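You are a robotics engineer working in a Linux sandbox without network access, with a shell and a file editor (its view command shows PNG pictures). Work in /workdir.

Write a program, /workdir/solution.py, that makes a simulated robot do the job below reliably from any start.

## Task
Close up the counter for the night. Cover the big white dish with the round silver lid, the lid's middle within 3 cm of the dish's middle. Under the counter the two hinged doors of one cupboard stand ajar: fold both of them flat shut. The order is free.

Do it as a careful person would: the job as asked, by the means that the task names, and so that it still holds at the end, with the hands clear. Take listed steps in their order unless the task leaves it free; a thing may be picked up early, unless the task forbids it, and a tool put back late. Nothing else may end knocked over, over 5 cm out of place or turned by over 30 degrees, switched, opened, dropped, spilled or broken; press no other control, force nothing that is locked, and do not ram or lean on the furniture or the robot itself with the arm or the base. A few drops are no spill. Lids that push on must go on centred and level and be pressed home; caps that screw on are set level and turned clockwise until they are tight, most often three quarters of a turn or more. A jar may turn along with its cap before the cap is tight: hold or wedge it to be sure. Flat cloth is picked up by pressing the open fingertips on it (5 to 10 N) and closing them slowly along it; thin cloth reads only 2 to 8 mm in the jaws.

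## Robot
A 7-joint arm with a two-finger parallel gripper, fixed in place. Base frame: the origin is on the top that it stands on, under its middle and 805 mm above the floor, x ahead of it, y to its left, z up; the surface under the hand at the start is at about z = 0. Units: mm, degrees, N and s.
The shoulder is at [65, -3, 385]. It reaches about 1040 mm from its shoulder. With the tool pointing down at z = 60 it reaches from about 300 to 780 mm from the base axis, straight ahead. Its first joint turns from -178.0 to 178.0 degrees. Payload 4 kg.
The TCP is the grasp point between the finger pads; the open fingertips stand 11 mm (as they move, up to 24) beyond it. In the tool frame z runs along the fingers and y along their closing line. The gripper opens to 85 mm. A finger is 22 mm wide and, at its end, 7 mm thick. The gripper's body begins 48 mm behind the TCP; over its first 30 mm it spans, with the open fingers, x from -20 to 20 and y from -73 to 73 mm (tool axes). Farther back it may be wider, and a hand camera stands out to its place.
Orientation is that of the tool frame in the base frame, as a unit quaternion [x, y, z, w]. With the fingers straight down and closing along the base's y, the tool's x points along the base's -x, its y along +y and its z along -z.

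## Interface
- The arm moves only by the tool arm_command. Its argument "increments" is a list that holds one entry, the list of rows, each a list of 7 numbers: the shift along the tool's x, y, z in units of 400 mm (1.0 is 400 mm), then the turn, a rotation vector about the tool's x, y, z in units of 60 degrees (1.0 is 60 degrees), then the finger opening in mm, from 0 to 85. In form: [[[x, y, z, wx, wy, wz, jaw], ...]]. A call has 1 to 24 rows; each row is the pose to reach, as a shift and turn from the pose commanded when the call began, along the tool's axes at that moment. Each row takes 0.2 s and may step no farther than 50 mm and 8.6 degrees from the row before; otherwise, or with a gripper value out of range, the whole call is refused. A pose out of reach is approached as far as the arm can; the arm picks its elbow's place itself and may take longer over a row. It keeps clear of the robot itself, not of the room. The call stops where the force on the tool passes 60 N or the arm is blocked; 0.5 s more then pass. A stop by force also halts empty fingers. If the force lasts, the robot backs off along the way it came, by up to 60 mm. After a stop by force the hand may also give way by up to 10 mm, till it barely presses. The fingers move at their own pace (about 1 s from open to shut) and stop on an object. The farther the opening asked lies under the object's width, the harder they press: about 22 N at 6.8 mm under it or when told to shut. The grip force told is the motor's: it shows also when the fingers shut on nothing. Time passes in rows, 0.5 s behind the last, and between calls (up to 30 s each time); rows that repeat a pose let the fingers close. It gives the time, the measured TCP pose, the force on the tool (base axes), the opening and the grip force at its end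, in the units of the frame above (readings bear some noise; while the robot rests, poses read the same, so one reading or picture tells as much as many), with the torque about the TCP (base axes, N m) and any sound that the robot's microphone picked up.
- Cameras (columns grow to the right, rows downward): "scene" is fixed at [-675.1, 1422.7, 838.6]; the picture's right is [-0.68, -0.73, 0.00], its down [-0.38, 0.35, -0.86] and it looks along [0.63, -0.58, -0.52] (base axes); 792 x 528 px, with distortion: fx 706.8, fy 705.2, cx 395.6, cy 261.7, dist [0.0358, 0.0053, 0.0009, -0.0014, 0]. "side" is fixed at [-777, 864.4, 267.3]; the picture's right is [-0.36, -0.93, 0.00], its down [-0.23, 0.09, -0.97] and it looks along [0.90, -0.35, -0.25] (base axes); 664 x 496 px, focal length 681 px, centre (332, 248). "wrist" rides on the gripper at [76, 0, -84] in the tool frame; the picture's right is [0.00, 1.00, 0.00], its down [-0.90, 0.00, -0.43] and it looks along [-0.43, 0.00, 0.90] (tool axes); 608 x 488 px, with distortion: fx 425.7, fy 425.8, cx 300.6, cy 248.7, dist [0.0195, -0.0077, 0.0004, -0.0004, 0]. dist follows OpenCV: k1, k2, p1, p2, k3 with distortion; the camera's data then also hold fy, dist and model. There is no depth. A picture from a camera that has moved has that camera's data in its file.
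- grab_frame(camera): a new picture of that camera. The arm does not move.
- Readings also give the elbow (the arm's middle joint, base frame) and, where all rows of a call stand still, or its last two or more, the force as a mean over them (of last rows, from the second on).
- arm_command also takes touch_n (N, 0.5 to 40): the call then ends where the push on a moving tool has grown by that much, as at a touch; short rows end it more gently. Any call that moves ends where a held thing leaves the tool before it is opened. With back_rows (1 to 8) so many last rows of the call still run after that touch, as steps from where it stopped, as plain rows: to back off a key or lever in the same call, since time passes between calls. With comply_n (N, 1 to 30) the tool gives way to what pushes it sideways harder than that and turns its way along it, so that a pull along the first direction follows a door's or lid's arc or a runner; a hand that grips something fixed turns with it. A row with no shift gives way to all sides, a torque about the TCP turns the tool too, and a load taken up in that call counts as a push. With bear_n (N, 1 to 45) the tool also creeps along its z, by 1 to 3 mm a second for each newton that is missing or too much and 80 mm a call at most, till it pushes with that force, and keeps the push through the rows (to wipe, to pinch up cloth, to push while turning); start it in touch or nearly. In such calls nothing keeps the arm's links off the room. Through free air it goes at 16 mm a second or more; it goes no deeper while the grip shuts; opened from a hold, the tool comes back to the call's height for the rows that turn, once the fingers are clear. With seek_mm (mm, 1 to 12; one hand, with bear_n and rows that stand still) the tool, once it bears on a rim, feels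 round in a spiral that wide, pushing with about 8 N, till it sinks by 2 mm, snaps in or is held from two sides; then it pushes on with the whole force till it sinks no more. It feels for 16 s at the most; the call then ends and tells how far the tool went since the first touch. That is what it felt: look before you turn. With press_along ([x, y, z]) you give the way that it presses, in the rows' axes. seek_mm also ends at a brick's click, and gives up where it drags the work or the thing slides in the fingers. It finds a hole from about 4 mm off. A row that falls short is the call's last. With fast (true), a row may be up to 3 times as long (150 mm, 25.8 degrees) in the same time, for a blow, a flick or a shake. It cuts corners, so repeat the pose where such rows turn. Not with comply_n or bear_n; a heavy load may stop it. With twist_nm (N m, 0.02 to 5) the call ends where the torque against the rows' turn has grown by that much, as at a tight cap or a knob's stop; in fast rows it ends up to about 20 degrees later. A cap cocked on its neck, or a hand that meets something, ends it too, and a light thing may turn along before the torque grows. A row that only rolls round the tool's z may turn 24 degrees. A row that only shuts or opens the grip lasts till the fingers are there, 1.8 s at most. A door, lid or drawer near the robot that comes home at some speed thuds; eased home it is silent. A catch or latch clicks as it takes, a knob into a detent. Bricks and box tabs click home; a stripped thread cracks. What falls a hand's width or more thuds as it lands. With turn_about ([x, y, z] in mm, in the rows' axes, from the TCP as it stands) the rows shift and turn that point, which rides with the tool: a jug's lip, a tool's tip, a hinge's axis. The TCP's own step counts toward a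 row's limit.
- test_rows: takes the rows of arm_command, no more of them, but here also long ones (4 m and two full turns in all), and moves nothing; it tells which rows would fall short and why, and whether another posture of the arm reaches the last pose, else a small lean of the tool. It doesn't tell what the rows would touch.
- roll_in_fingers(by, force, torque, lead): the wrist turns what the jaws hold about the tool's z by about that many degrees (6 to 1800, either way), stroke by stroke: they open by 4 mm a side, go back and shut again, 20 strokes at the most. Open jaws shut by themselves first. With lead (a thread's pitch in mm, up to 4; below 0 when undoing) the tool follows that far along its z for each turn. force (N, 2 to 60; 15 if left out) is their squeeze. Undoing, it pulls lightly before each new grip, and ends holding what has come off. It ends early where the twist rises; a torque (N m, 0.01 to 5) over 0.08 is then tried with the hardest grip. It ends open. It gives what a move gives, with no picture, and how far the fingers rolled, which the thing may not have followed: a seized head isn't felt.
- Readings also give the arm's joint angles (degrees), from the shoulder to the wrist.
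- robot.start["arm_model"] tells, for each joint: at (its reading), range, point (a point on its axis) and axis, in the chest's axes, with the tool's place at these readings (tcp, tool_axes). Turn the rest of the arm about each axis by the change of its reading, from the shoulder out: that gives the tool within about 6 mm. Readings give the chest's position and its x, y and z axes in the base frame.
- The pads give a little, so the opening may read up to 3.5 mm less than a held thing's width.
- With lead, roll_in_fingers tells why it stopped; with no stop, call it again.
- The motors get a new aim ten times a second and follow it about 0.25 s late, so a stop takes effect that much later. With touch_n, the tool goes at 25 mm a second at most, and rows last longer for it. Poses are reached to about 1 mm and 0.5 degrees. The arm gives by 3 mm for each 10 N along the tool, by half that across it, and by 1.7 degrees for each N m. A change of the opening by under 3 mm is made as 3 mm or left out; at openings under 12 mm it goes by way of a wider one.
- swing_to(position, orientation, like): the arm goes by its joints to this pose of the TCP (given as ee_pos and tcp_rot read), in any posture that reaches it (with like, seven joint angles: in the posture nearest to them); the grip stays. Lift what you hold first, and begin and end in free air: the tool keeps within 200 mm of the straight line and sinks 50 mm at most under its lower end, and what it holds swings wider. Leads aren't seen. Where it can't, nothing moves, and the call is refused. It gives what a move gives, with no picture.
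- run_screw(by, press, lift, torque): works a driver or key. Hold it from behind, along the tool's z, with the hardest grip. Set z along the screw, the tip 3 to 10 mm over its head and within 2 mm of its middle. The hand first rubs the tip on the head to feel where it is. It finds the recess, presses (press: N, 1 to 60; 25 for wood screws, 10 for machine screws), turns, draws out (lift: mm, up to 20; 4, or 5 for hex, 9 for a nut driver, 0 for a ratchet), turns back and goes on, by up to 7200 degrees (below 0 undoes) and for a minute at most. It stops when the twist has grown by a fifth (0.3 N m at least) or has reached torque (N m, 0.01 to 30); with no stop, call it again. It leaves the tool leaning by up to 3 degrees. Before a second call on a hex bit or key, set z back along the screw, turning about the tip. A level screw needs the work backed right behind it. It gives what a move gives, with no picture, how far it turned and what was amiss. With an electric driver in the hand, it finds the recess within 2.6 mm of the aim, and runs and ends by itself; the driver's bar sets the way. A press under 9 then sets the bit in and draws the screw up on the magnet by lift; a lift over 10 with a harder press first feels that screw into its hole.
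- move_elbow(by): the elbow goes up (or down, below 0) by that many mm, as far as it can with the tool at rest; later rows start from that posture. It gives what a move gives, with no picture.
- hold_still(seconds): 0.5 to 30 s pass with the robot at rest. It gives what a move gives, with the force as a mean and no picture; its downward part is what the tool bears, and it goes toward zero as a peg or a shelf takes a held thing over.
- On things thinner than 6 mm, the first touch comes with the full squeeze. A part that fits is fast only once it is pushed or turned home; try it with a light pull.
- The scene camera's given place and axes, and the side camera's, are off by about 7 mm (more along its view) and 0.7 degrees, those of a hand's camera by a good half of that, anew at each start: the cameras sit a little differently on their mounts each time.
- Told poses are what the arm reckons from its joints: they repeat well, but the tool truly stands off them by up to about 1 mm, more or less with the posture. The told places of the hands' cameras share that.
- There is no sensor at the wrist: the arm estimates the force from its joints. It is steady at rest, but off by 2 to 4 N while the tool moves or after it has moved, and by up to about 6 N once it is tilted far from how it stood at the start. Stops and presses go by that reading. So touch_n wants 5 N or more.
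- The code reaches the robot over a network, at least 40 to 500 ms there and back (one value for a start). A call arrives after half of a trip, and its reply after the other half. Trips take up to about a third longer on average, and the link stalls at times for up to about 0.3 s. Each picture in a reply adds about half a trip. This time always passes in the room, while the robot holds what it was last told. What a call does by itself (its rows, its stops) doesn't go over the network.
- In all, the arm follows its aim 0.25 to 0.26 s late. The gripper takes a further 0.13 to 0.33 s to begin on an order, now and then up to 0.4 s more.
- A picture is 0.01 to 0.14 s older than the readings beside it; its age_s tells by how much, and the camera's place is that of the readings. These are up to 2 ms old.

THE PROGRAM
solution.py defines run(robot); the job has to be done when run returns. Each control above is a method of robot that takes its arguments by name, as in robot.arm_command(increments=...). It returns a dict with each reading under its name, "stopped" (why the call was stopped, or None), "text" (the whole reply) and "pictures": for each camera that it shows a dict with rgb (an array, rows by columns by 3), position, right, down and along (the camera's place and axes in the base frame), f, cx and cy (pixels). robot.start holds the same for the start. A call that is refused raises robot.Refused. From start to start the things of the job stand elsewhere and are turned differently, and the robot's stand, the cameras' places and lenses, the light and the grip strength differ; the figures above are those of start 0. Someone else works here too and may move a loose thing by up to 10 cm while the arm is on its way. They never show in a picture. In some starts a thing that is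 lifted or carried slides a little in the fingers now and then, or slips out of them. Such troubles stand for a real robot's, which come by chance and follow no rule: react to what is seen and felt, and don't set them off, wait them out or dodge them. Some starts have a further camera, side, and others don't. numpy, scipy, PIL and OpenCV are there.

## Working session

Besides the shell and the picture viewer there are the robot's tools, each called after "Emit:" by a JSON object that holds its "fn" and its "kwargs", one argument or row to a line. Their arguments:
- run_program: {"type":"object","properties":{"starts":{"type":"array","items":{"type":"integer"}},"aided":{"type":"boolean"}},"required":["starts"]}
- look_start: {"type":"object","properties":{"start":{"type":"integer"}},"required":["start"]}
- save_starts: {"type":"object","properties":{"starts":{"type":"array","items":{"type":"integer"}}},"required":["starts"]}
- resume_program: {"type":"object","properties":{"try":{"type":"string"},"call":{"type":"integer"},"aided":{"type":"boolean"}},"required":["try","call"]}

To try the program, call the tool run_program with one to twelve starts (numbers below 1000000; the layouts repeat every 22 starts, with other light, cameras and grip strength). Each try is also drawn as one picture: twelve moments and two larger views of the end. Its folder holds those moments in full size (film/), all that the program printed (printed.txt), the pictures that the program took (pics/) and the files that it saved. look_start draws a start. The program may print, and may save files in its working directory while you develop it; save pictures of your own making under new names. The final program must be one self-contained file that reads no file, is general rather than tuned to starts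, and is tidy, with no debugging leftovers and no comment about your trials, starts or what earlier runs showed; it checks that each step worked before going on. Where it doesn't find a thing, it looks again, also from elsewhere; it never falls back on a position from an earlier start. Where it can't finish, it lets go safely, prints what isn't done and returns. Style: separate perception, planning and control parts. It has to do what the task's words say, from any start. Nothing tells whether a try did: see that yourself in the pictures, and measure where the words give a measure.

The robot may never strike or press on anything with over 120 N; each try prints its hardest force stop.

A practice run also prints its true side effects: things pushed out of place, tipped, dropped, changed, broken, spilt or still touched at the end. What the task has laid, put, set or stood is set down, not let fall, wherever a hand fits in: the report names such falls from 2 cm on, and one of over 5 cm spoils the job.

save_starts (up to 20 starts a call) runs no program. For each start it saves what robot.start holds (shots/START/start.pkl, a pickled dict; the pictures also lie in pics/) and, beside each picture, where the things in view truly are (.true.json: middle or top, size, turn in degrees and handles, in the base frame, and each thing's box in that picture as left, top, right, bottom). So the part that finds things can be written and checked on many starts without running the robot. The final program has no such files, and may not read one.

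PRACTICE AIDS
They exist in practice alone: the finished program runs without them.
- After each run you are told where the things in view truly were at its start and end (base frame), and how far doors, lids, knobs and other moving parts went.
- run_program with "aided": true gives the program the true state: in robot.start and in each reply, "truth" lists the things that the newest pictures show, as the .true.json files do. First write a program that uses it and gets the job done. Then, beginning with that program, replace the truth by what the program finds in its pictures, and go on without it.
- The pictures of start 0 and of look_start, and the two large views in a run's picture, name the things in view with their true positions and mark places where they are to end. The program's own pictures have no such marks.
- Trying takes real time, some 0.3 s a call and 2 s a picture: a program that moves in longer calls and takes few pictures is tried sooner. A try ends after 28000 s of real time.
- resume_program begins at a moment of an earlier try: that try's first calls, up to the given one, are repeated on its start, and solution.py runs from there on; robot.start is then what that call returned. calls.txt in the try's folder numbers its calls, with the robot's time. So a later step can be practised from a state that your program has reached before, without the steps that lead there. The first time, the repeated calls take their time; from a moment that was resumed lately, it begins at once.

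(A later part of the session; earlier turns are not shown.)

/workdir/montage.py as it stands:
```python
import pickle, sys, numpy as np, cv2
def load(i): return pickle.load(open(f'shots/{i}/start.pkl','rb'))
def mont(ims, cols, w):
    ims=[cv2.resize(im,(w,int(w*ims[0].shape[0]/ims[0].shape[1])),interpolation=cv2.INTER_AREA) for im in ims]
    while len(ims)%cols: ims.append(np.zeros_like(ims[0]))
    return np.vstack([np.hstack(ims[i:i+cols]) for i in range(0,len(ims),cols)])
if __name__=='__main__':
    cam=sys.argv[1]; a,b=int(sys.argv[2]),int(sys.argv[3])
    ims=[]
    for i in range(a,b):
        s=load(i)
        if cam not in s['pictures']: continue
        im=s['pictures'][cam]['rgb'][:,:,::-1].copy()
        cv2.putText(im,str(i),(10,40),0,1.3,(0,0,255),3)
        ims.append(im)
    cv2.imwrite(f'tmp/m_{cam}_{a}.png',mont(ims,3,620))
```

View /workdir/tmp/m_scene_0.png

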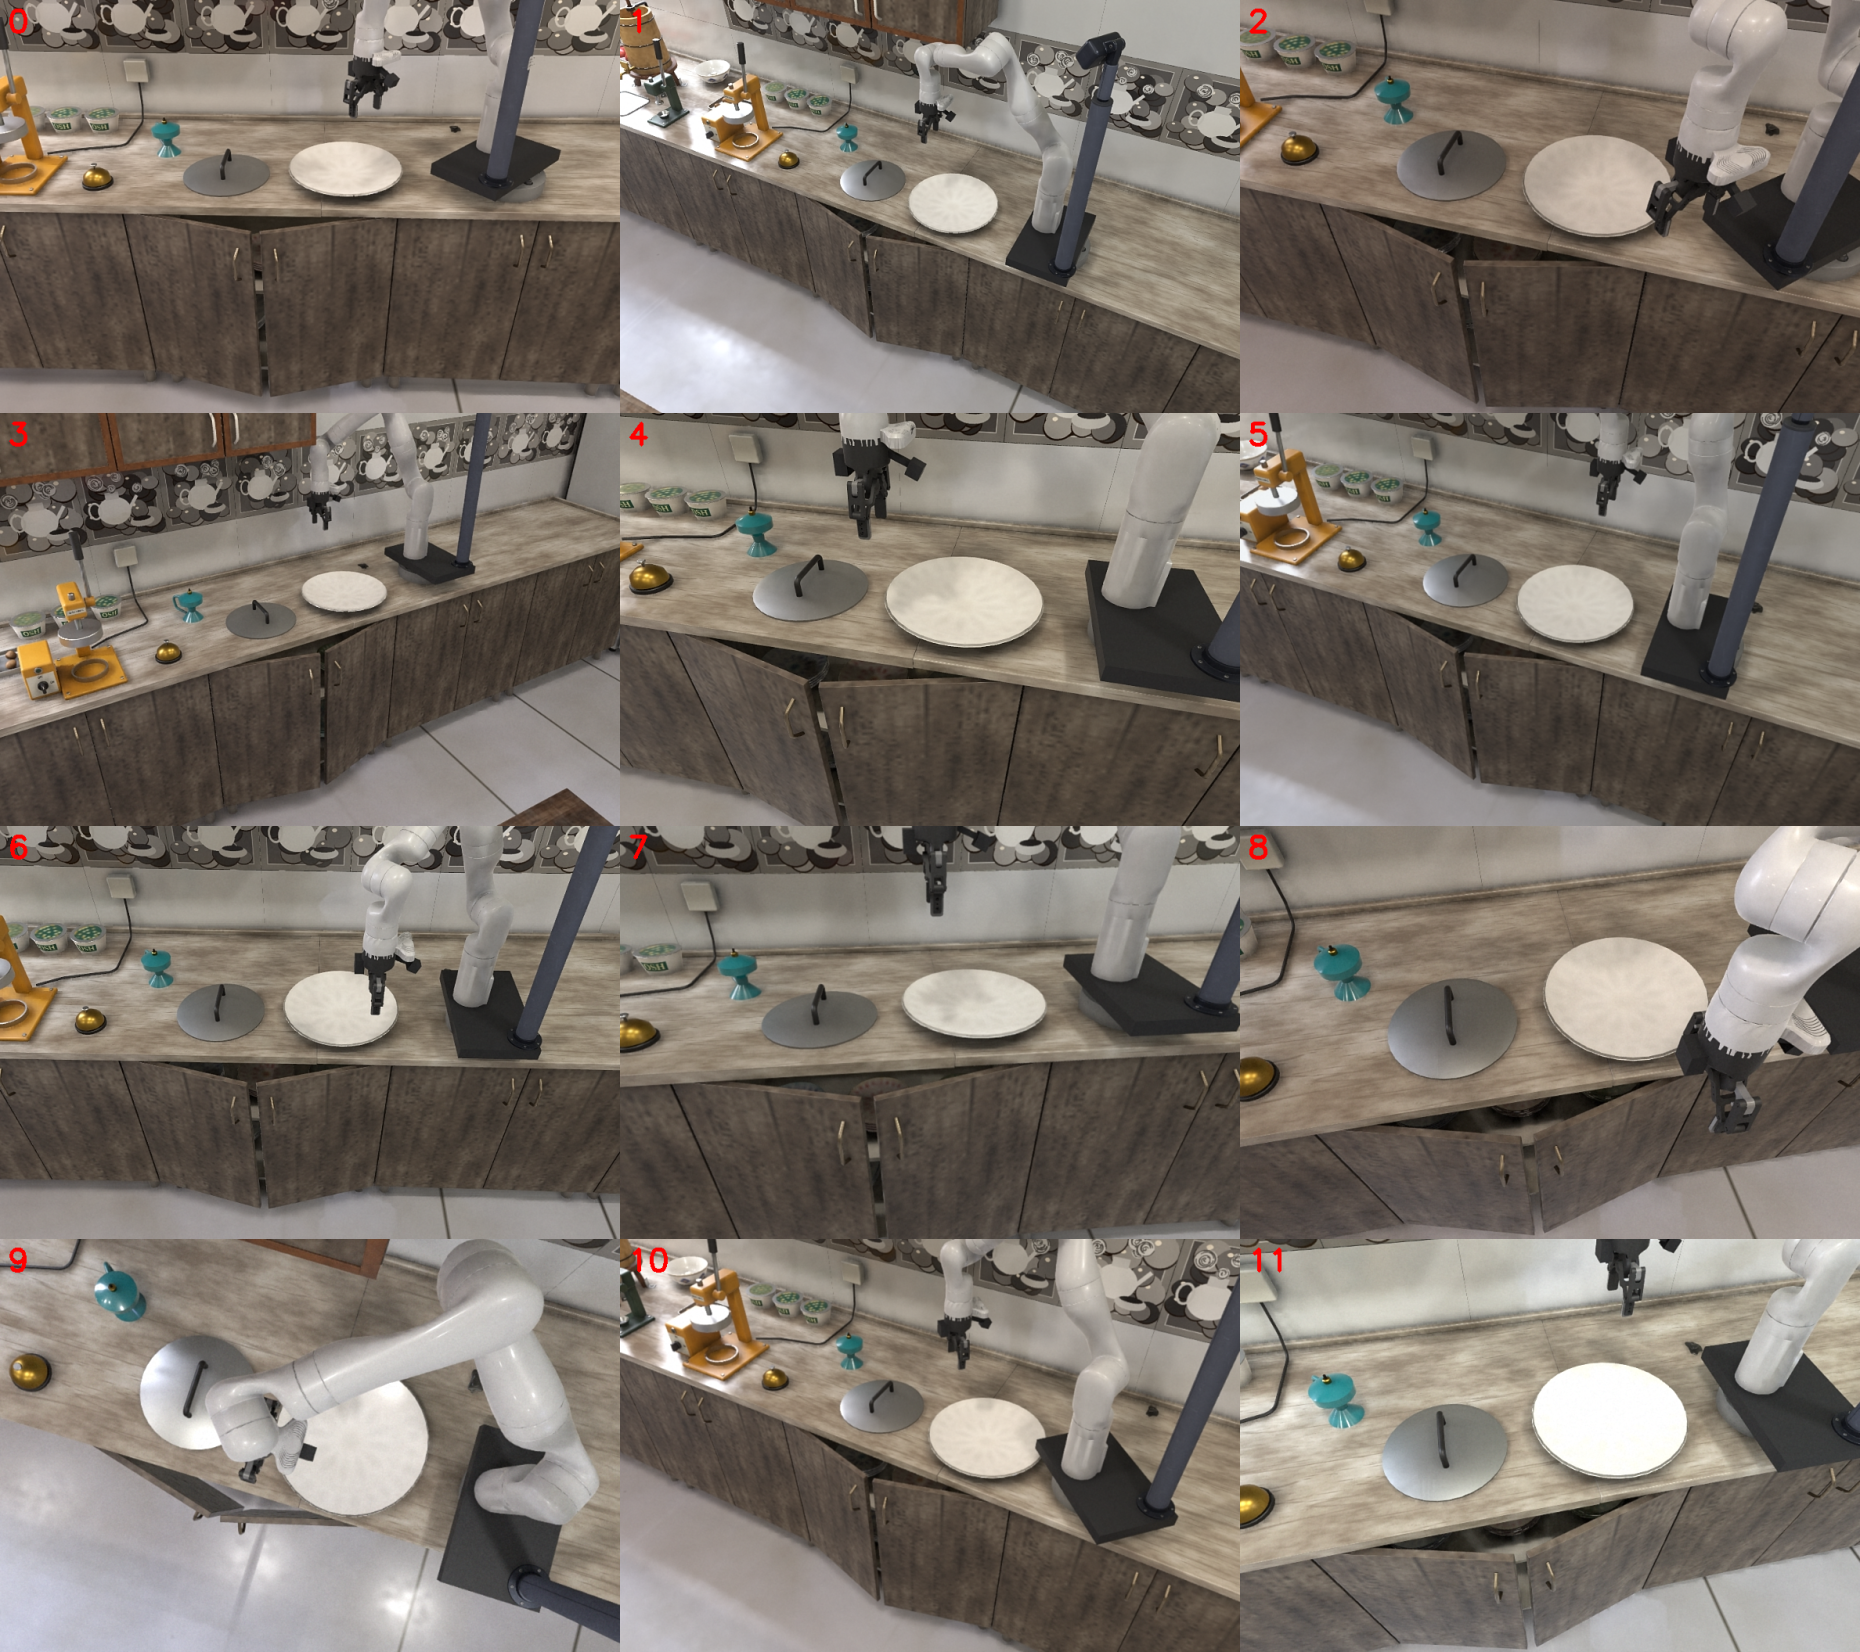

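View /workdir/tmp/m_scene_12.png

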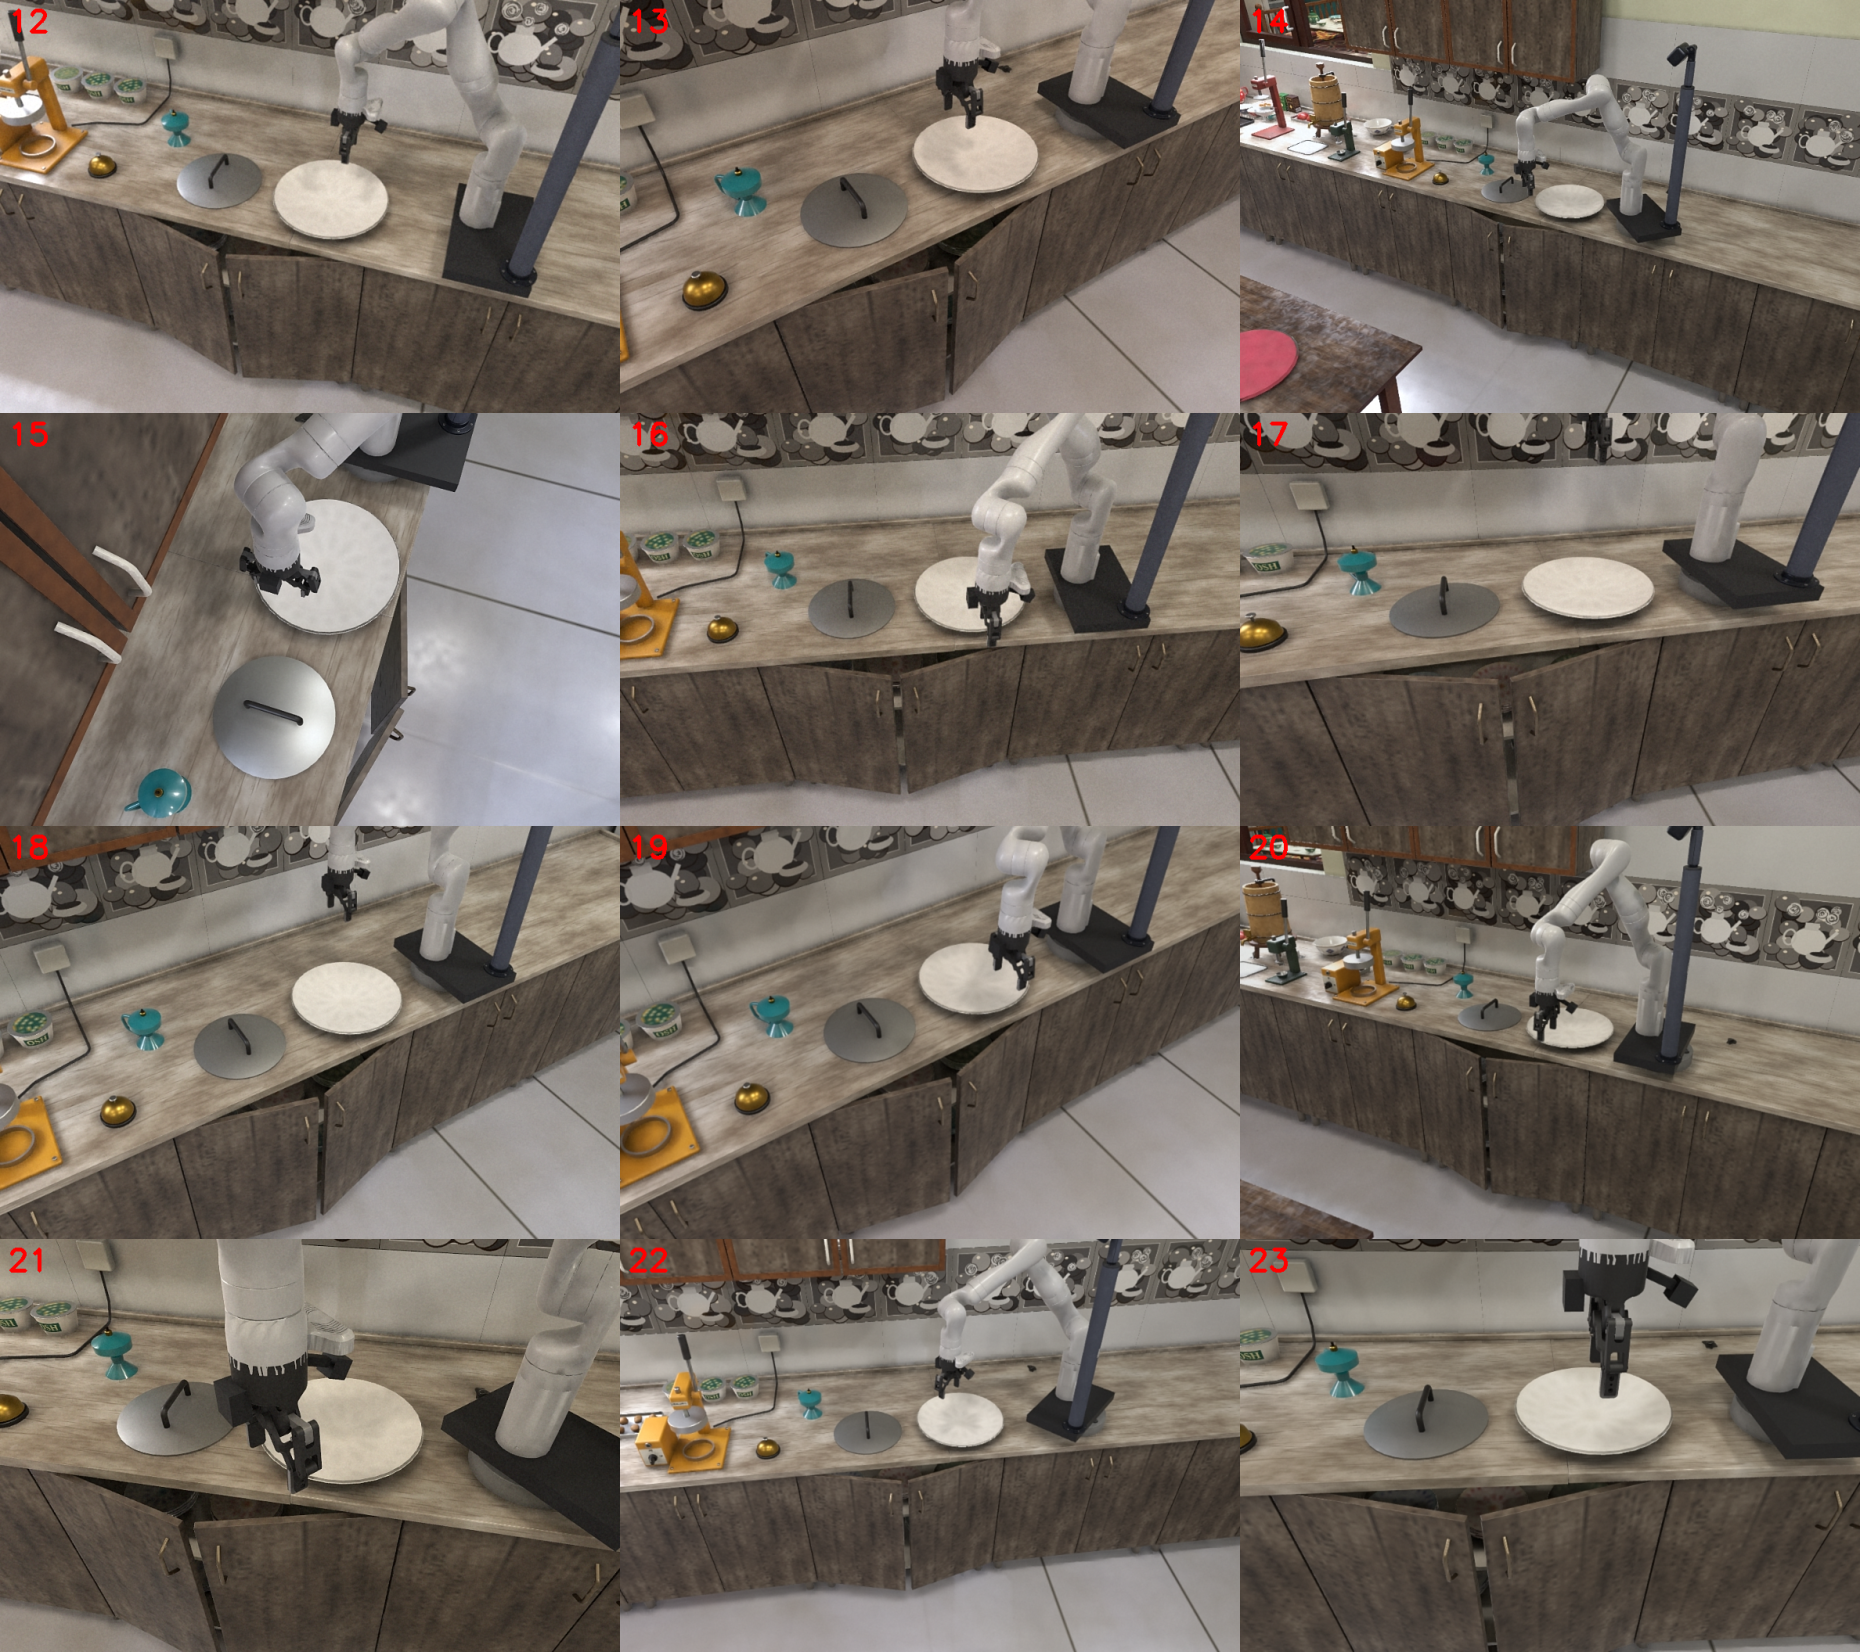

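```bash
cd /workdir; python3 -c "
import json,pickle,glob
for i in range(40):
    s=pickle.load(open(f'shots/{i}/start.pkl','rb'))
    T={}
    for f in glob.glob(f'shots/{i}/pics/*.true.json'):
        for t in json.load(open(f))['things']: T[t['name']]=t
    print(i,s['ee_pos'],s['tcp_rot'],list(s['pictures']),s['pictures']['scene']['position'],s['pictures']['scene']['rgb'].shape,s['pictures']['wrist']['rgb'].shape)
    if i<24:
      for n,t in T.items():
        if 'door' in n: print('    ',n,t['pivot'],t['now'],t['handles'])
        else: print('    ',n,t['centre'],t['size'],t['yaw'],t.get('handles'))
"
```

```text
0 [238.7, 377.5, 277.2] [0.0, 1.0, 0.0, 0.0] ['scene', 'wrist', 'side'] [-675.1 1422.7  838.6] (528, 792, 3) (488, 608, 3)
     soup pot lid [622.0, 580.0, 34.0] [270.0, 270.0, 69.0] 135.0 [[622.0, 580.0, 59.0]]
     serving dish [357.0, 322.0, 20.0] [350.0, 333.0, 41.0] 124.0 None
     dish cupboard right door [135.0, 337.0, -705.0] 15.0 [[287.0, 661.0, -145.0]]
     dish cupboard left door [695.0, 897.0, -705.0] 15.0 [[372.0, 745.0, -145.0]]
1 [541.7, -43.0, 306.1] [-0.001, 1.0, 0.0, 0.0] ['scene', 'wrist', 'side'] [-236.2 1449.1 1450.2] (528, 792, 3) (488, 608, 3)
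     soup pot lid [800.0, -30.0, 34.0] [270.0, 270.0, 69.0] 90.0 [[800.0, -30.0, 59.0]]
     serving dish [430.0, -25.0, 20.0] [350.0, 333.0, 41.0] 79.0 None
     dish cupboard right door [284.0, 143.0, -705.0] 15.0 [[620.0, 264.0, -145.0]]
     dish cupboard left door [1076.0, 143.0, -705.0] 15.0 [[740.0, 264.0, -145.0]]
2 [-13.2, 422.7, 302.0] [0.0, 1.0, 0.0, 0.0] ['scene', 'wrist', 'side'] [-423.9  895.3  911.6] (528, 792, 3) (488, 608, 3)
     soup pot lid [622.0, 580.0, 34.0] [270.0, 270.0, 69.0] 135.0 [[622.0, 580.0, 59.0]]
     serving dish [357.0, 322.0, 20.0] [350.0, 333.0, 41.0] 124.0 None
     dish cupboard right door [135.0, 337.0, -705.0] 15.0 [[287.0, 661.0, -145.0]]
     dish cupboard left door [695.0, 897.0, -705.0] 15.0 [[372.0, 745.0, -145.0]]
3 [415.5, -197.5, 246.6] [0.0, 1.0, 0.0, 0.001] ['scene', 'wrist', 'side'] [1508.  1714.7 1080.1] (528, 792, 3) (488, 608, 3)
     soup pot lid [800.0, 20.0, 34.0] [270.0, 270.0, 69.0] 90.0 [[800.0, 20.0, 59.0]]
     serving dish [430.0, 25.0, 20.0] [350.0, 333.0, 41.0] 79.0 None
     dish cupboard right door [284.0, 193.0, -705.0] 15.0 [[620.0, 314.0, -145.0]]
     dish cupboard left door [1076.0, 193.0, -705.0] 15.0 [[740.0, 314.0, -145.0]]
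     steel scourer [191.0, -190.0, 7.0] [65.0, 40.0, 20.0] 91.0 None
4 [537.5, 77.6, 242.3] [0.0, 1.0, 0.0, 0.0] ['scene', 'wrist', 'side'] [282.1 738.7 555.9] (528, 792, 3) (488, 608, 3)
     soup pot lid [750.0, -30.0, 34.0] [270.0, 270.0, 69.0] 90.0 [[750.0, -30.0, 59.0]]
     serving dish [380.0, -25.0, 20.0] [350.0, 333.0, 41.0] 79.0 None
     dish cupboard right door [234.0, 143.0, -705.0] 15.0 [[570.0, 264.0, -145.0]]
     dish cupboard left door [1026.0, 143.0, -705.0] 15.0 [[690.0, 264.0, -145.0]]
5 [342.3, -155.8, 303.0] [0.0, 1.0, 0.0, -0.001] ['scene', 'wrist', 'side'] [  -6.4 1169.4 1119.9] (528, 792, 3) (488, 608, 3)
     soup pot lid [750.0, -30.0, 34.0] [270.0, 270.0, 69.0] 90.0 [[750.0, -30.0, 59.0]]
     serving dish [380.0, -25.0, 20.0] [350.0, 333.0, 41.0] 79.0 None
     dish cupboard right door [234.0, 143.0, -705.0] 15.0 [[570.0, 264.0, -145.0]]
     dish cupboard left door [1026.0, 143.0, -705.0] 15.0 [[690.0, 264.0, -145.0]]
6 [362.9, 234.3, 287.1] [0.0, 1.0, 0.0, 0.0] ['scene', 'wrist', 'side'] [ 491.1 1258.8 1141.3] (528, 792, 3) (488, 608, 3)
     soup pot lid [800.0, -30.0, 34.0] [270.0, 270.0, 69.0] 90.0 [[800.0, -30.0, 59.0]]
     serving dish [430.0, -25.0, 20.0] [350.0, 333.0, 41.0] 79.0 None
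     dish cupboard right door [284.0, 143.0, -705.0] 15.0 [[620.0, 264.0, -145.0]]
     dish cupboard left door [1076.0, 143.0, -705.0] 15.0 [[740.0, 264.0, -145.0]]
7 [487.4, 88.9, 299.0] [-0.003, 1.0, -0.002, 0.0] ['scene', 'wrist', 'side'] [566.5 821.5 483.9] (528, 792, 3) (488, 608, 3)
     soup pot lid [750.0, -30.0, 34.0] [270.0, 270.0, 69.0] 90.0 [[750.0, -30.0, 59.0]]
     serving dish [380.0, -25.0, 20.0] [350.0, 333.0, 41.0] 79.0 None
     dish cupboard right door [234.0, 143.0, -705.0] 15.0 [[570.0, 264.0, -145.0]]
     dish cupboard left door [1026.0, 143.0, -705.0] 15.0 [[690.0, 264.0, -145.0]]
8 [444.4, 331.3, 227.9] [0.0, 1.0, 0.0, 0.0] ['scene', 'wrist', 'side'] [690.8 581.6 747.6] (528, 792, 3) (488, 608, 3)
     soup pot lid [800.0, -30.0, 34.0] [270.0, 270.0, 69.0] 90.0 [[800.0, -30.0, 59.0]]
     serving dish [430.0, -25.0, 20.0] [350.0, 333.0, 41.0] 79.0 None
     dish cupboard right door [284.0, 143.0, -705.0] 15.0 [[620.0, 264.0, -145.0]]
     dish cupboard left door [1076.0, 143.0, -705.0] 15.0 [[740.0, 264.0, -145.0]]
9 [540.2, 60.2, 290.0] [-0.001, 1.0, 0.0, 0.002] ['scene', 'wrist', 'side'] [ 428.1  123.3 1274.6] (528, 792, 3) (488, 608, 3)
     soup pot lid [750.0, -30.0, 34.0] [270.0, 270.0, 69.0] 90.0 [[750.0, -30.0, 59.0]]
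     serving dish [380.0, -25.0, 20.0] [350.0, 333.0, 41.0] 79.0 None
     dish cupboard right door [234.0, 143.0, -705.0] 15.0 [[570.0, 264.0, -145.0]]
     dish cupboard left door [1026.0, 143.0, -705.0] 15.0 [[690.0, 264.0, -145.0]]
10 [273.0, -388.6, 235.1] [0.0, 1.0, 0.0, 0.0] ['scene', 'wrist', 'side'] [ 731.3  863.8 1142.2] (528, 792, 3) (488, 608, 3)
     soup pot lid [474.0, -516.0, 34.0] [270.0, 270.0, 69.0] 45.0 [[474.0, -516.0, 59.0]]
     serving dish [216.0, -251.0, 20.0] [350.0, 333.0, 41.0] 34.0 None
     dish cupboard right door [231.0, -29.0, -705.0] 15.0 [[554.0, -181.0, -145.0]]
     dish cupboard left door [791.0, -589.0, -705.0] 15.0 [[639.0, -266.0, -145.0]]
11 [357.3, -117.5, 271.4] [0.0, 1.0, 0.0, 0.0] ['scene', 'wrist', 'side'] [636.8 584.5 733.3] (528, 792, 3) (488, 608, 3)
     soup pot lid [750.0, -30.0, 34.0] [270.0, 270.0, 69.0] 90.0 [[750.0, -30.0, 59.0]]
     serving dish [380.0, -25.0, 20.0] [350.0, 333.0, 41.0] 79.0 None
     dish cupboard right door [234.0, 143.0, -705.0] 15.0 [[570.0, 264.0, -145.0]]
     dish cupboard left door [1026.0, 143.0, -705.0] 15.0 [[690.0, 264.0, -145.0]]
     steel scourer [71.0, -240.0, 7.0] [65.0, 40.0, 20.0] 91.0 None
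12 [435.0, -32.4, 219.6] [0.0, 1.0, 0.0, 0.0] ['scene', 'wrist', 'side'] [ 180.1 1160.8 1164.7] (528, 792, 3) (488, 608, 3)
     soup pot lid [850.0, -30.0, 34.0] [270.0, 270.0, 69.0] 90.0 [[850.0, -30.0, 59.0]]
     serving dish [480.0, -25.0, 20.0] [350.0, 333.0, 41.0] 79.0 None
     dish cupboard right door [334.0, 143.0, -705.0] 15.0 [[670.0, 264.0, -145.0]]
     dish cupboard left door [1126.0, 143.0, -705.0] 15.0 [[790.0, 264.0, -145.0]]
     steel scourer [76.0, -141.0, 7.0] [65.0, 40.0, 20.0] 91.0 None
13 [541.6, 45.8, 232.9] [0.0, 1.0, 0.0, 0.0] ['scene', 'wrist', 'side'] [1097.3  822.   849.7] (528, 792, 3) (488, 608, 3)
     soup pot lid [800.0, -30.0, 34.0] [270.0, 270.0, 69.0] 90.0 [[800.0, -30.0, 59.0]]
     serving dish [430.0, -25.0, 20.0] [350.0, 333.0, 41.0] 79.0 None
     dish cupboard right door [284.0, 143.0, -705.0] 15.0 [[620.0, 264.0, -145.0]]
     dish cupboard left door [1076.0, 143.0, -705.0] 15.0 [[740.0, 264.0, -145.0]]
14 [542.7, -27.7, 278.0] [0.0, 1.0, -0.001, 0.0] ['scene', 'wrist', 'side'] [1117.4 2006.2 1372.1] (528, 792, 3) (488, 608, 3)
     soup pot lid [509.0, -552.0, 34.0] [270.0, 270.0, 69.0] 45.0 [[509.0, -552.0, 59.0]]
     serving dish [251.0, -286.0, 20.0] [350.0, 333.0, 41.0] 34.0 None
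     dish cupboard right door [267.0, -64.0, -705.0] 15.0 [[590.0, -216.0, -145.0]]
     dish cupboard left door [826.0, -625.0, -705.0] 15.0 [[675.0, -301.0, -145.0]]
15 [545.7, -68.9, 262.6] [0.0, 1.0, 0.001, 0.0] ['scene', 'wrist', 'side'] [ 908.5  102.  1216.1] (528, 792, 3) (488, 608, 3)
     soup pot lid [750.0, -30.0, 34.0] [270.0, 270.0, 69.0] 90.0 [[750.0, -30.0, 59.0]]
     serving dish [380.0, -25.0, 20.0] [350.0, 333.0, 41.0] 79.0 None
     dish cupboard right door [234.0, 143.0, -705.0] 15.0 [[570.0, 264.0, -145.0]]
     dish cupboard left door [1026.0, 143.0, -705.0] 15.0 [[690.0, 264.0, -145.0]]
16 [406.9, 360.2, 268.5] [0.0, 1.0, 0.0, 0.0] ['scene', 'wrist', 'side'] [ 623.8 1243.5 1195.6] (528, 792, 3) (488, 608, 3)
     soup pot lid [750.0, -30.0, 34.0] [270.0, 270.0, 69.0] 90.0 [[750.0, -30.0, 59.0]]
     serving dish [380.0, -25.0, 20.0] [350.0, 333.0, 41.0] 79.0 None
     dish cupboard right door [234.0, 143.0, -705.0] 15.0 [[570.0, 264.0, -145.0]]
     dish cupboard left door [1026.0, 143.0, -705.0] 15.0 [[690.0, 264.0, -145.0]]
17 [324.5, -190.2, 323.4] [0.0, 1.0, 0.0, 0.0] ['scene', 'wrist', 'side'] [659.3 814.7 475.6] (528, 792, 3) (488, 608, 3)
     soup pot lid [750.0, -30.0, 34.0] [270.0, 270.0, 69.0] 90.0 [[750.0, -30.0, 59.0]]
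     serving dish [380.0, -25.0, 20.0] [350.0, 333.0, 41.0] 79.0 None
     dish cupboard right door [234.0, 143.0, -705.0] 15.0 [[570.0, 264.0, -145.0]]
     dish cupboard left door [1026.0, 143.0, -705.0] 15.0 [[690.0, 264.0, -145.0]]
18 [353.9, -128.3, 281.0] [0.0, 1.0, 0.0, 0.0] ['scene', 'wrist', 'side'] [1170.8 1056.5 1153.5] (528, 792, 3) (488, 608, 3)
     soup pot lid [750.0, -30.0, 34.0] [270.0, 270.0, 69.0] 90.0 [[750.0, -30.0, 59.0]]
     serving dish [380.0, -25.0, 20.0] [350.0, 333.0, 41.0] 79.0 None
     dish cupboard right door [234.0, 143.0, -705.0] 15.0 [[570.0, 264.0, -145.0]]
     dish cupboard left door [1026.0, 143.0, -705.0] 15.0 [[690.0, 264.0, -145.0]]
19 [536.5, 256.7, 276.3] [0.0, 1.0, 0.0, 0.0] ['scene', 'wrist', 'side'] [1264.4 1051.2 1132.8] (528, 792, 3) (488, 608, 3)
     soup pot lid [800.0, -30.0, 34.0] [270.0, 270.0, 69.0] 90.0 [[800.0, -30.0, 59.0]]
     serving dish [430.0, -25.0, 20.0] [350.0, 333.0, 41.0] 79.0 None
     dish cupboard right door [284.0, 143.0, -705.0] 15.0 [[620.0, 264.0, -145.0]]
     dish cupboard left door [1076.0, 143.0, -705.0] 15.0 [[740.0, 264.0, -145.0]]
20 [285.4, 406.7, 235.8] [-0.001, 1.0, 0.0, 0.0] ['scene', 'wrist', 'side'] [-353.7 1822.1 1030.1] (528, 792, 3) (488, 608, 3)
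     soup pot lid [750.0, -30.0, 34.0] [270.0, 270.0, 69.0] 90.0 [[750.0, -30.0, 59.0]]
     serving dish [380.0, -25.0, 20.0] [350.0, 333.0, 41.0] 79.0 None
     dish cupboard right door [234.0, 143.0, -705.0] 15.0 [[570.0, 264.0, -145.0]]
     dish cupboard left door [1026.0, 143.0, -705.0] 15.0 [[690.0, 264.0, -145.0]]
21 [541.3, -47.1, 280.8] [0.0, 1.0, 0.0, 0.0] ['scene', 'wrist', 'side'] [724.3 279.7 637.6] (528, 792, 3) (488, 608, 3)
     soup pot lid [509.0, -552.0, 34.0] [270.0, 270.0, 69.0] 45.0 [[509.0, -552.0, 59.0]]
     serving dish [251.0, -286.0, 20.0] [350.0, 333.0, 41.0] 34.0 None
     dish cupboard right door [267.0, -64.0, -705.0] 15.0 [[590.0, -216.0, -145.0]]
     dish cupboard left door [826.0, -625.0, -705.0] 15.0 [[675.0, -301.0, -145.0]]
22 [330.3, 442.2, 253.3] [0.0, 1.0, -0.001, -0.001] ['scene', 'wrist', 'side'] [-601.6 1786.2 1394.5] (528, 792, 3) (488, 608, 3)
     soup pot lid [622.0, 580.0, 34.0] [270.0, 270.0, 69.0] 135.0 [[622.0, 580.0, 59.0]]
     serving dish [357.0, 322.0, 20.0] [350.0, 333.0, 41.0] 124.0 None
     dish cupboard right door [135.0, 337.0, -705.0] 15.0 [[287.0, 661.0, -145.0]]
     dish cupboard left door [695.0, 897.0, -705.0] 15.0 [[372.0, 745.0, -145.0]]
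23 [478.5, 295.0, 297.2] [0.0, 1.0, 0.0, 0.0] ['scene', 'wrist', 'side'] [581.9 779.6 560.7] (528, 792, 3) (488, 608, 3)
     soup pot lid [800.0, -30.0, 34.0] [270.0, 270.0, 69.0] 90.0 [[800.0, -30.0, 59.0]]
     serving dish [430.0, -25.0, 20.0] [350.0, 333.0, 41.0] 79.0 None
     dish cupboard right door [284.0, 143.0, -705.0] 15.0 [[620.0, 264.0, -145.0]]
     dish cupboard left door [1076.0, 143.0, -705.0] 15.0 [[740.0, 264.0, -145.0]]
24 [79.9, 547.3, 221.3] [0.0, 1.0, 0.0, 0.0] ['scene', 'wrist', 'side'] [-336.2 1179.5  770.1] (528, 792, 3) (488, 608, 3)
25 [287.5, 303.2, 270.8] [-0.002, 1.0, 0.0, 0.001] ['scene', 'wrist', 'side'] [ 665.5 1080.8  787.5] (528, 792, 3) (488, 608, 3)
26 [485.0, 261.1, 252.0] [0.001, 1.0, 0.001, 0.001] ['scene', 'wrist', 'side'] [552.4 988.7 844.3] (528, 792, 3) (488, 608, 3)
27 [365.8, -89.4, 285.9] [0.002, 1.0, 0.0, 0.001] ['scene', 'wrist', 'side'] [652.9 750.4 568.7] (528, 792, 3) (488, 608, 3)
28 [438.8, -138.1, 320.5] [0.0, 1.0, 0.0, -0.001] ['scene', 'wrist', 'side'] [  24.4 1112.9 1166.4] (528, 792, 3) (488, 608, 3)
29 [533.1, 106.7, 246.8] [0.001, 1.0, 0.001, 0.001] ['scene', 'wrist', 'side'] [  33.5 1094.7 1207. ] (528, 792, 3) (488, 608, 3)
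30 [392.6, -240.0, 250.3] [-0.001, 1.0, 0.0, 0.001] ['scene', 'wrist', 'side'] [1195.9  906.4  681. ] (528, 792, 3) (488, 608, 3)
31 [542.0, -40.8, 244.4] [0.0, 1.0, 0.0, 0.0] ['scene', 'wrist', 'side'] [ -57.4 1403.1  785.3] (528, 792, 3) (488, 608, 3)
32 [512.3, 106.0, 262.5] [0.0, 1.0, 0.0, 0.0] ['scene', 'wrist', 'side'] [1163.9 -113.7  543.1] (528, 792, 3) (488, 608, 3)
33 [346.4, -146.1, 268.5] [-0.003, 1.0, 0.0, -0.001] ['scene', 'wrist', 'side'] [ -61.2 1138.1 1124.9] (528, 792, 3) (488, 608, 3)
34 [476.5, 319.4, 318.3] [0.0, 1.0, 0.0, 0.0] ['scene', 'wrist', 'side'] [ 863.3 1012.6  798.9] (528, 792, 3) (488, 608, 3)
35 [414.3, -132.5, 239.6] [-0.002, 1.0, 0.001, 0.0] ['scene', 'wrist', 'side'] [ 528.  1403.4  965.7] (528, 792, 3) (488, 608, 3)
36 [542.5, 36.4, 294.6] [0.0, 1.0, 0.0, 0.002] ['scene', 'wrist', 'side'] [1192.5 -134.2  521.6] (528, 792, 3) (488, 608, 3)
37 [344.3, 318.0, 288.2] [-0.001, 1.0, 0.0, 0.0] ['scene', 'wrist', 'side'] [ 566.5 1060.2  777.2] (528, 792, 3) (488, 608, 3)
38 [347.7, -143.7, 265.5] [0.0, 1.0, 0.0, 0.0] ['scene', 'wrist', 'side'] [1091.8  858.6  781.8] (528, 792, 3) (488, 608, 3)
39 [248.7, 409.2, 223.5] [-0.001, 1.0, 0.0, 0.0] ['scene', 'wrist', 'side'] [ 547.5 1044.8  867.6] (528, 792, 3) (488, 608, 3)
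```

View /workdir/tmp/m_wrist_0.png

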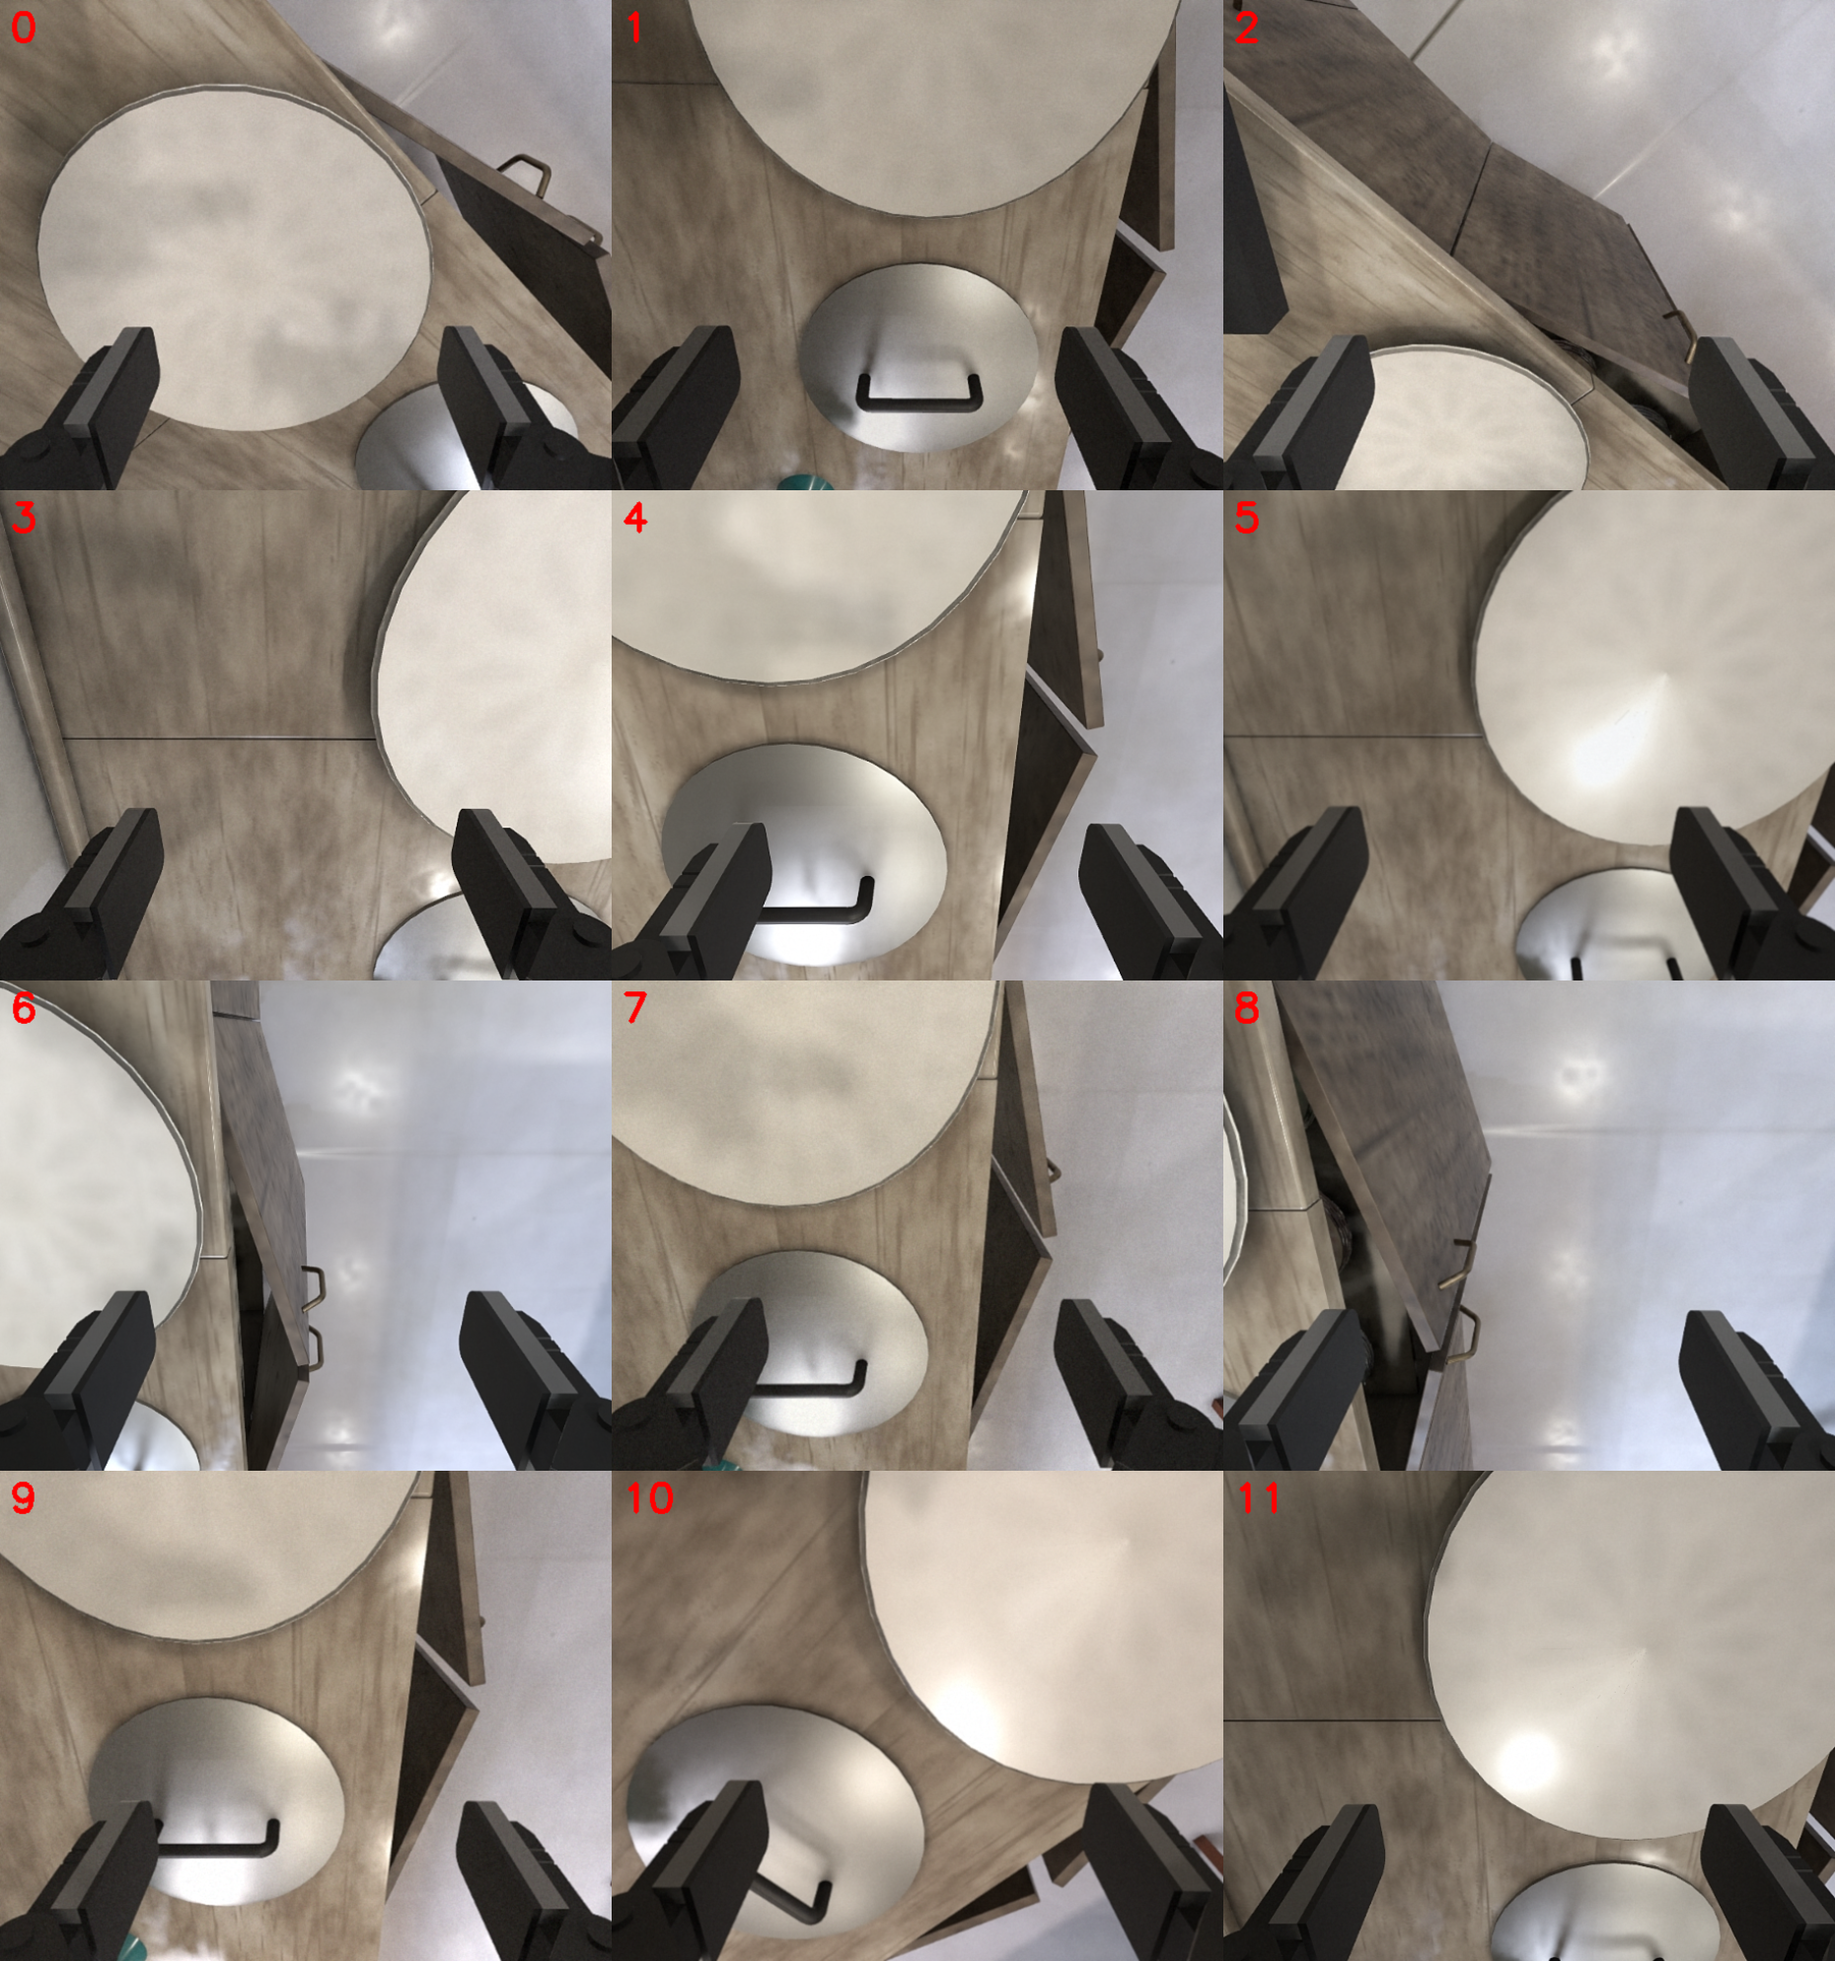

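```bash
cd /workdir; python3 montage.py side 0 12; python3 -c "
import json,pickle,glob
for i in range(22,40):
    s=pickle.load(open(f'shots/{i}/start.pkl','rb'))
    T={}
    for f in glob.glob(f'shots/{i}/pics/*.true.json'):
        for t in json.load(open(f))['things']: T[t['name']]=t
    print(i,[(t.get('pivot') or t['centre'],t.get('now')) for n,t in sorted(T.items())], s['pictures']['wrist']['f'])
"
```

```text
22 [([695.0, 897.0, -705.0], 15.0), ([135.0, 337.0, -705.0], 15.0), ([357.0, 322.0, 20.0], None), ([622.0, 580.0, 34.0], None)] 425.7
23 [([1076.0, 143.0, -705.0], 15.0), ([284.0, 143.0, -705.0], 15.0), ([430.0, -25.0, 20.0], None), ([800.0, -30.0, 34.0], None)] 425.7
24 [([695.0, 897.0, -705.0], 15.0), ([135.0, 337.0, -705.0], 15.0), ([357.0, 322.0, 20.0], None), ([622.0, 580.0, 34.0], None)] 425.7
25 [([1076.0, 193.0, -705.0], 15.0), ([284.0, 193.0, -705.0], 15.0), ([430.0, 25.0, 20.0], None), ([800.0, 20.0, 34.0], None)] 425.7
26 [([1026.0, 143.0, -705.0], 15.0), ([234.0, 143.0, -705.0], 15.0), ([380.0, -25.0, 20.0], None), ([750.0, -30.0, 34.0], None)] 425.7
27 [([1026.0, 143.0, -705.0], 15.0), ([234.0, 143.0, -705.0], 15.0), ([380.0, -25.0, 20.0], None), ([750.0, -30.0, 34.0], None)] 425.7
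28 [([1076.0, 143.0, -705.0], 15.0), ([284.0, 143.0, -705.0], 15.0), ([430.0, -25.0, 20.0], None), ([800.0, -30.0, 34.0], None)] 425.7
29 [([1026.0, 143.0, -705.0], 15.0), ([234.0, 143.0, -705.0], 15.0), ([380.0, -25.0, 20.0], None), ([750.0, -30.0, 34.0], None)] 425.7
30 [([1076.0, 143.0, -705.0], 15.0), ([284.0, 143.0, -705.0], 15.0), ([430.0, -25.0, 20.0], None), ([800.0, -30.0, 34.0], None), ([27.0, -290.0, 7.0], None)] 425.7
31 [([1026.0, 143.0, -705.0], 15.0), ([234.0, 143.0, -705.0], 15.0), ([380.0, -25.0, 20.0], None), ([750.0, -30.0, 34.0], None)] 425.7
32 [([791.0, -589.0, -705.0], 15.0), ([231.0, -29.0, -705.0], 15.0), ([216.0, -251.0, 20.0], None), ([474.0, -516.0, 34.0], None)] 425.7
33 [([1026.0, 143.0, -705.0], 15.0), ([234.0, 143.0, -705.0], 15.0), ([380.0, -25.0, 20.0], None), ([750.0, -30.0, 34.0], None), ([71.0, -240.0, 7.0], None)] 425.7
34 [([1126.0, 143.0, -705.0], 15.0), ([334.0, 143.0, -705.0], 15.0), ([480.0, -25.0, 20.0], None), ([850.0, -30.0, 34.0], None)] 425.7
35 [([1076.0, 143.0, -705.0], 15.0), ([284.0, 143.0, -705.0], 15.0), ([430.0, -25.0, 20.0], None), ([800.0, -30.0, 34.0], None)] 425.7
36 [([826.0, -625.0, -705.0], 15.0), ([267.0, -64.0, -705.0], 15.0), ([251.0, -286.0, 20.0], None), ([509.0, -552.0, 34.0], None)] 425.7
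37 [([1026.0, 143.0, -705.0], 15.0), ([234.0, 143.0, -705.0], 15.0), ([380.0, -25.0, 20.0], None), ([750.0, -30.0, 34.0], None)] 425.7
38 [([1026.0, 143.0, -705.0], 15.0), ([234.0, 143.0, -705.0], 15.0), ([380.0, -25.0, 20.0], None), ([750.0, -30.0, 34.0], None)] 425.7
39 [([1026.0, 143.0, -705.0], 15.0), ([234.0, 143.0, -705.0], 15.0), ([380.0, -25.0, 20.0], None), ([750.0, -30.0, 34.0], None)] 425.7
```

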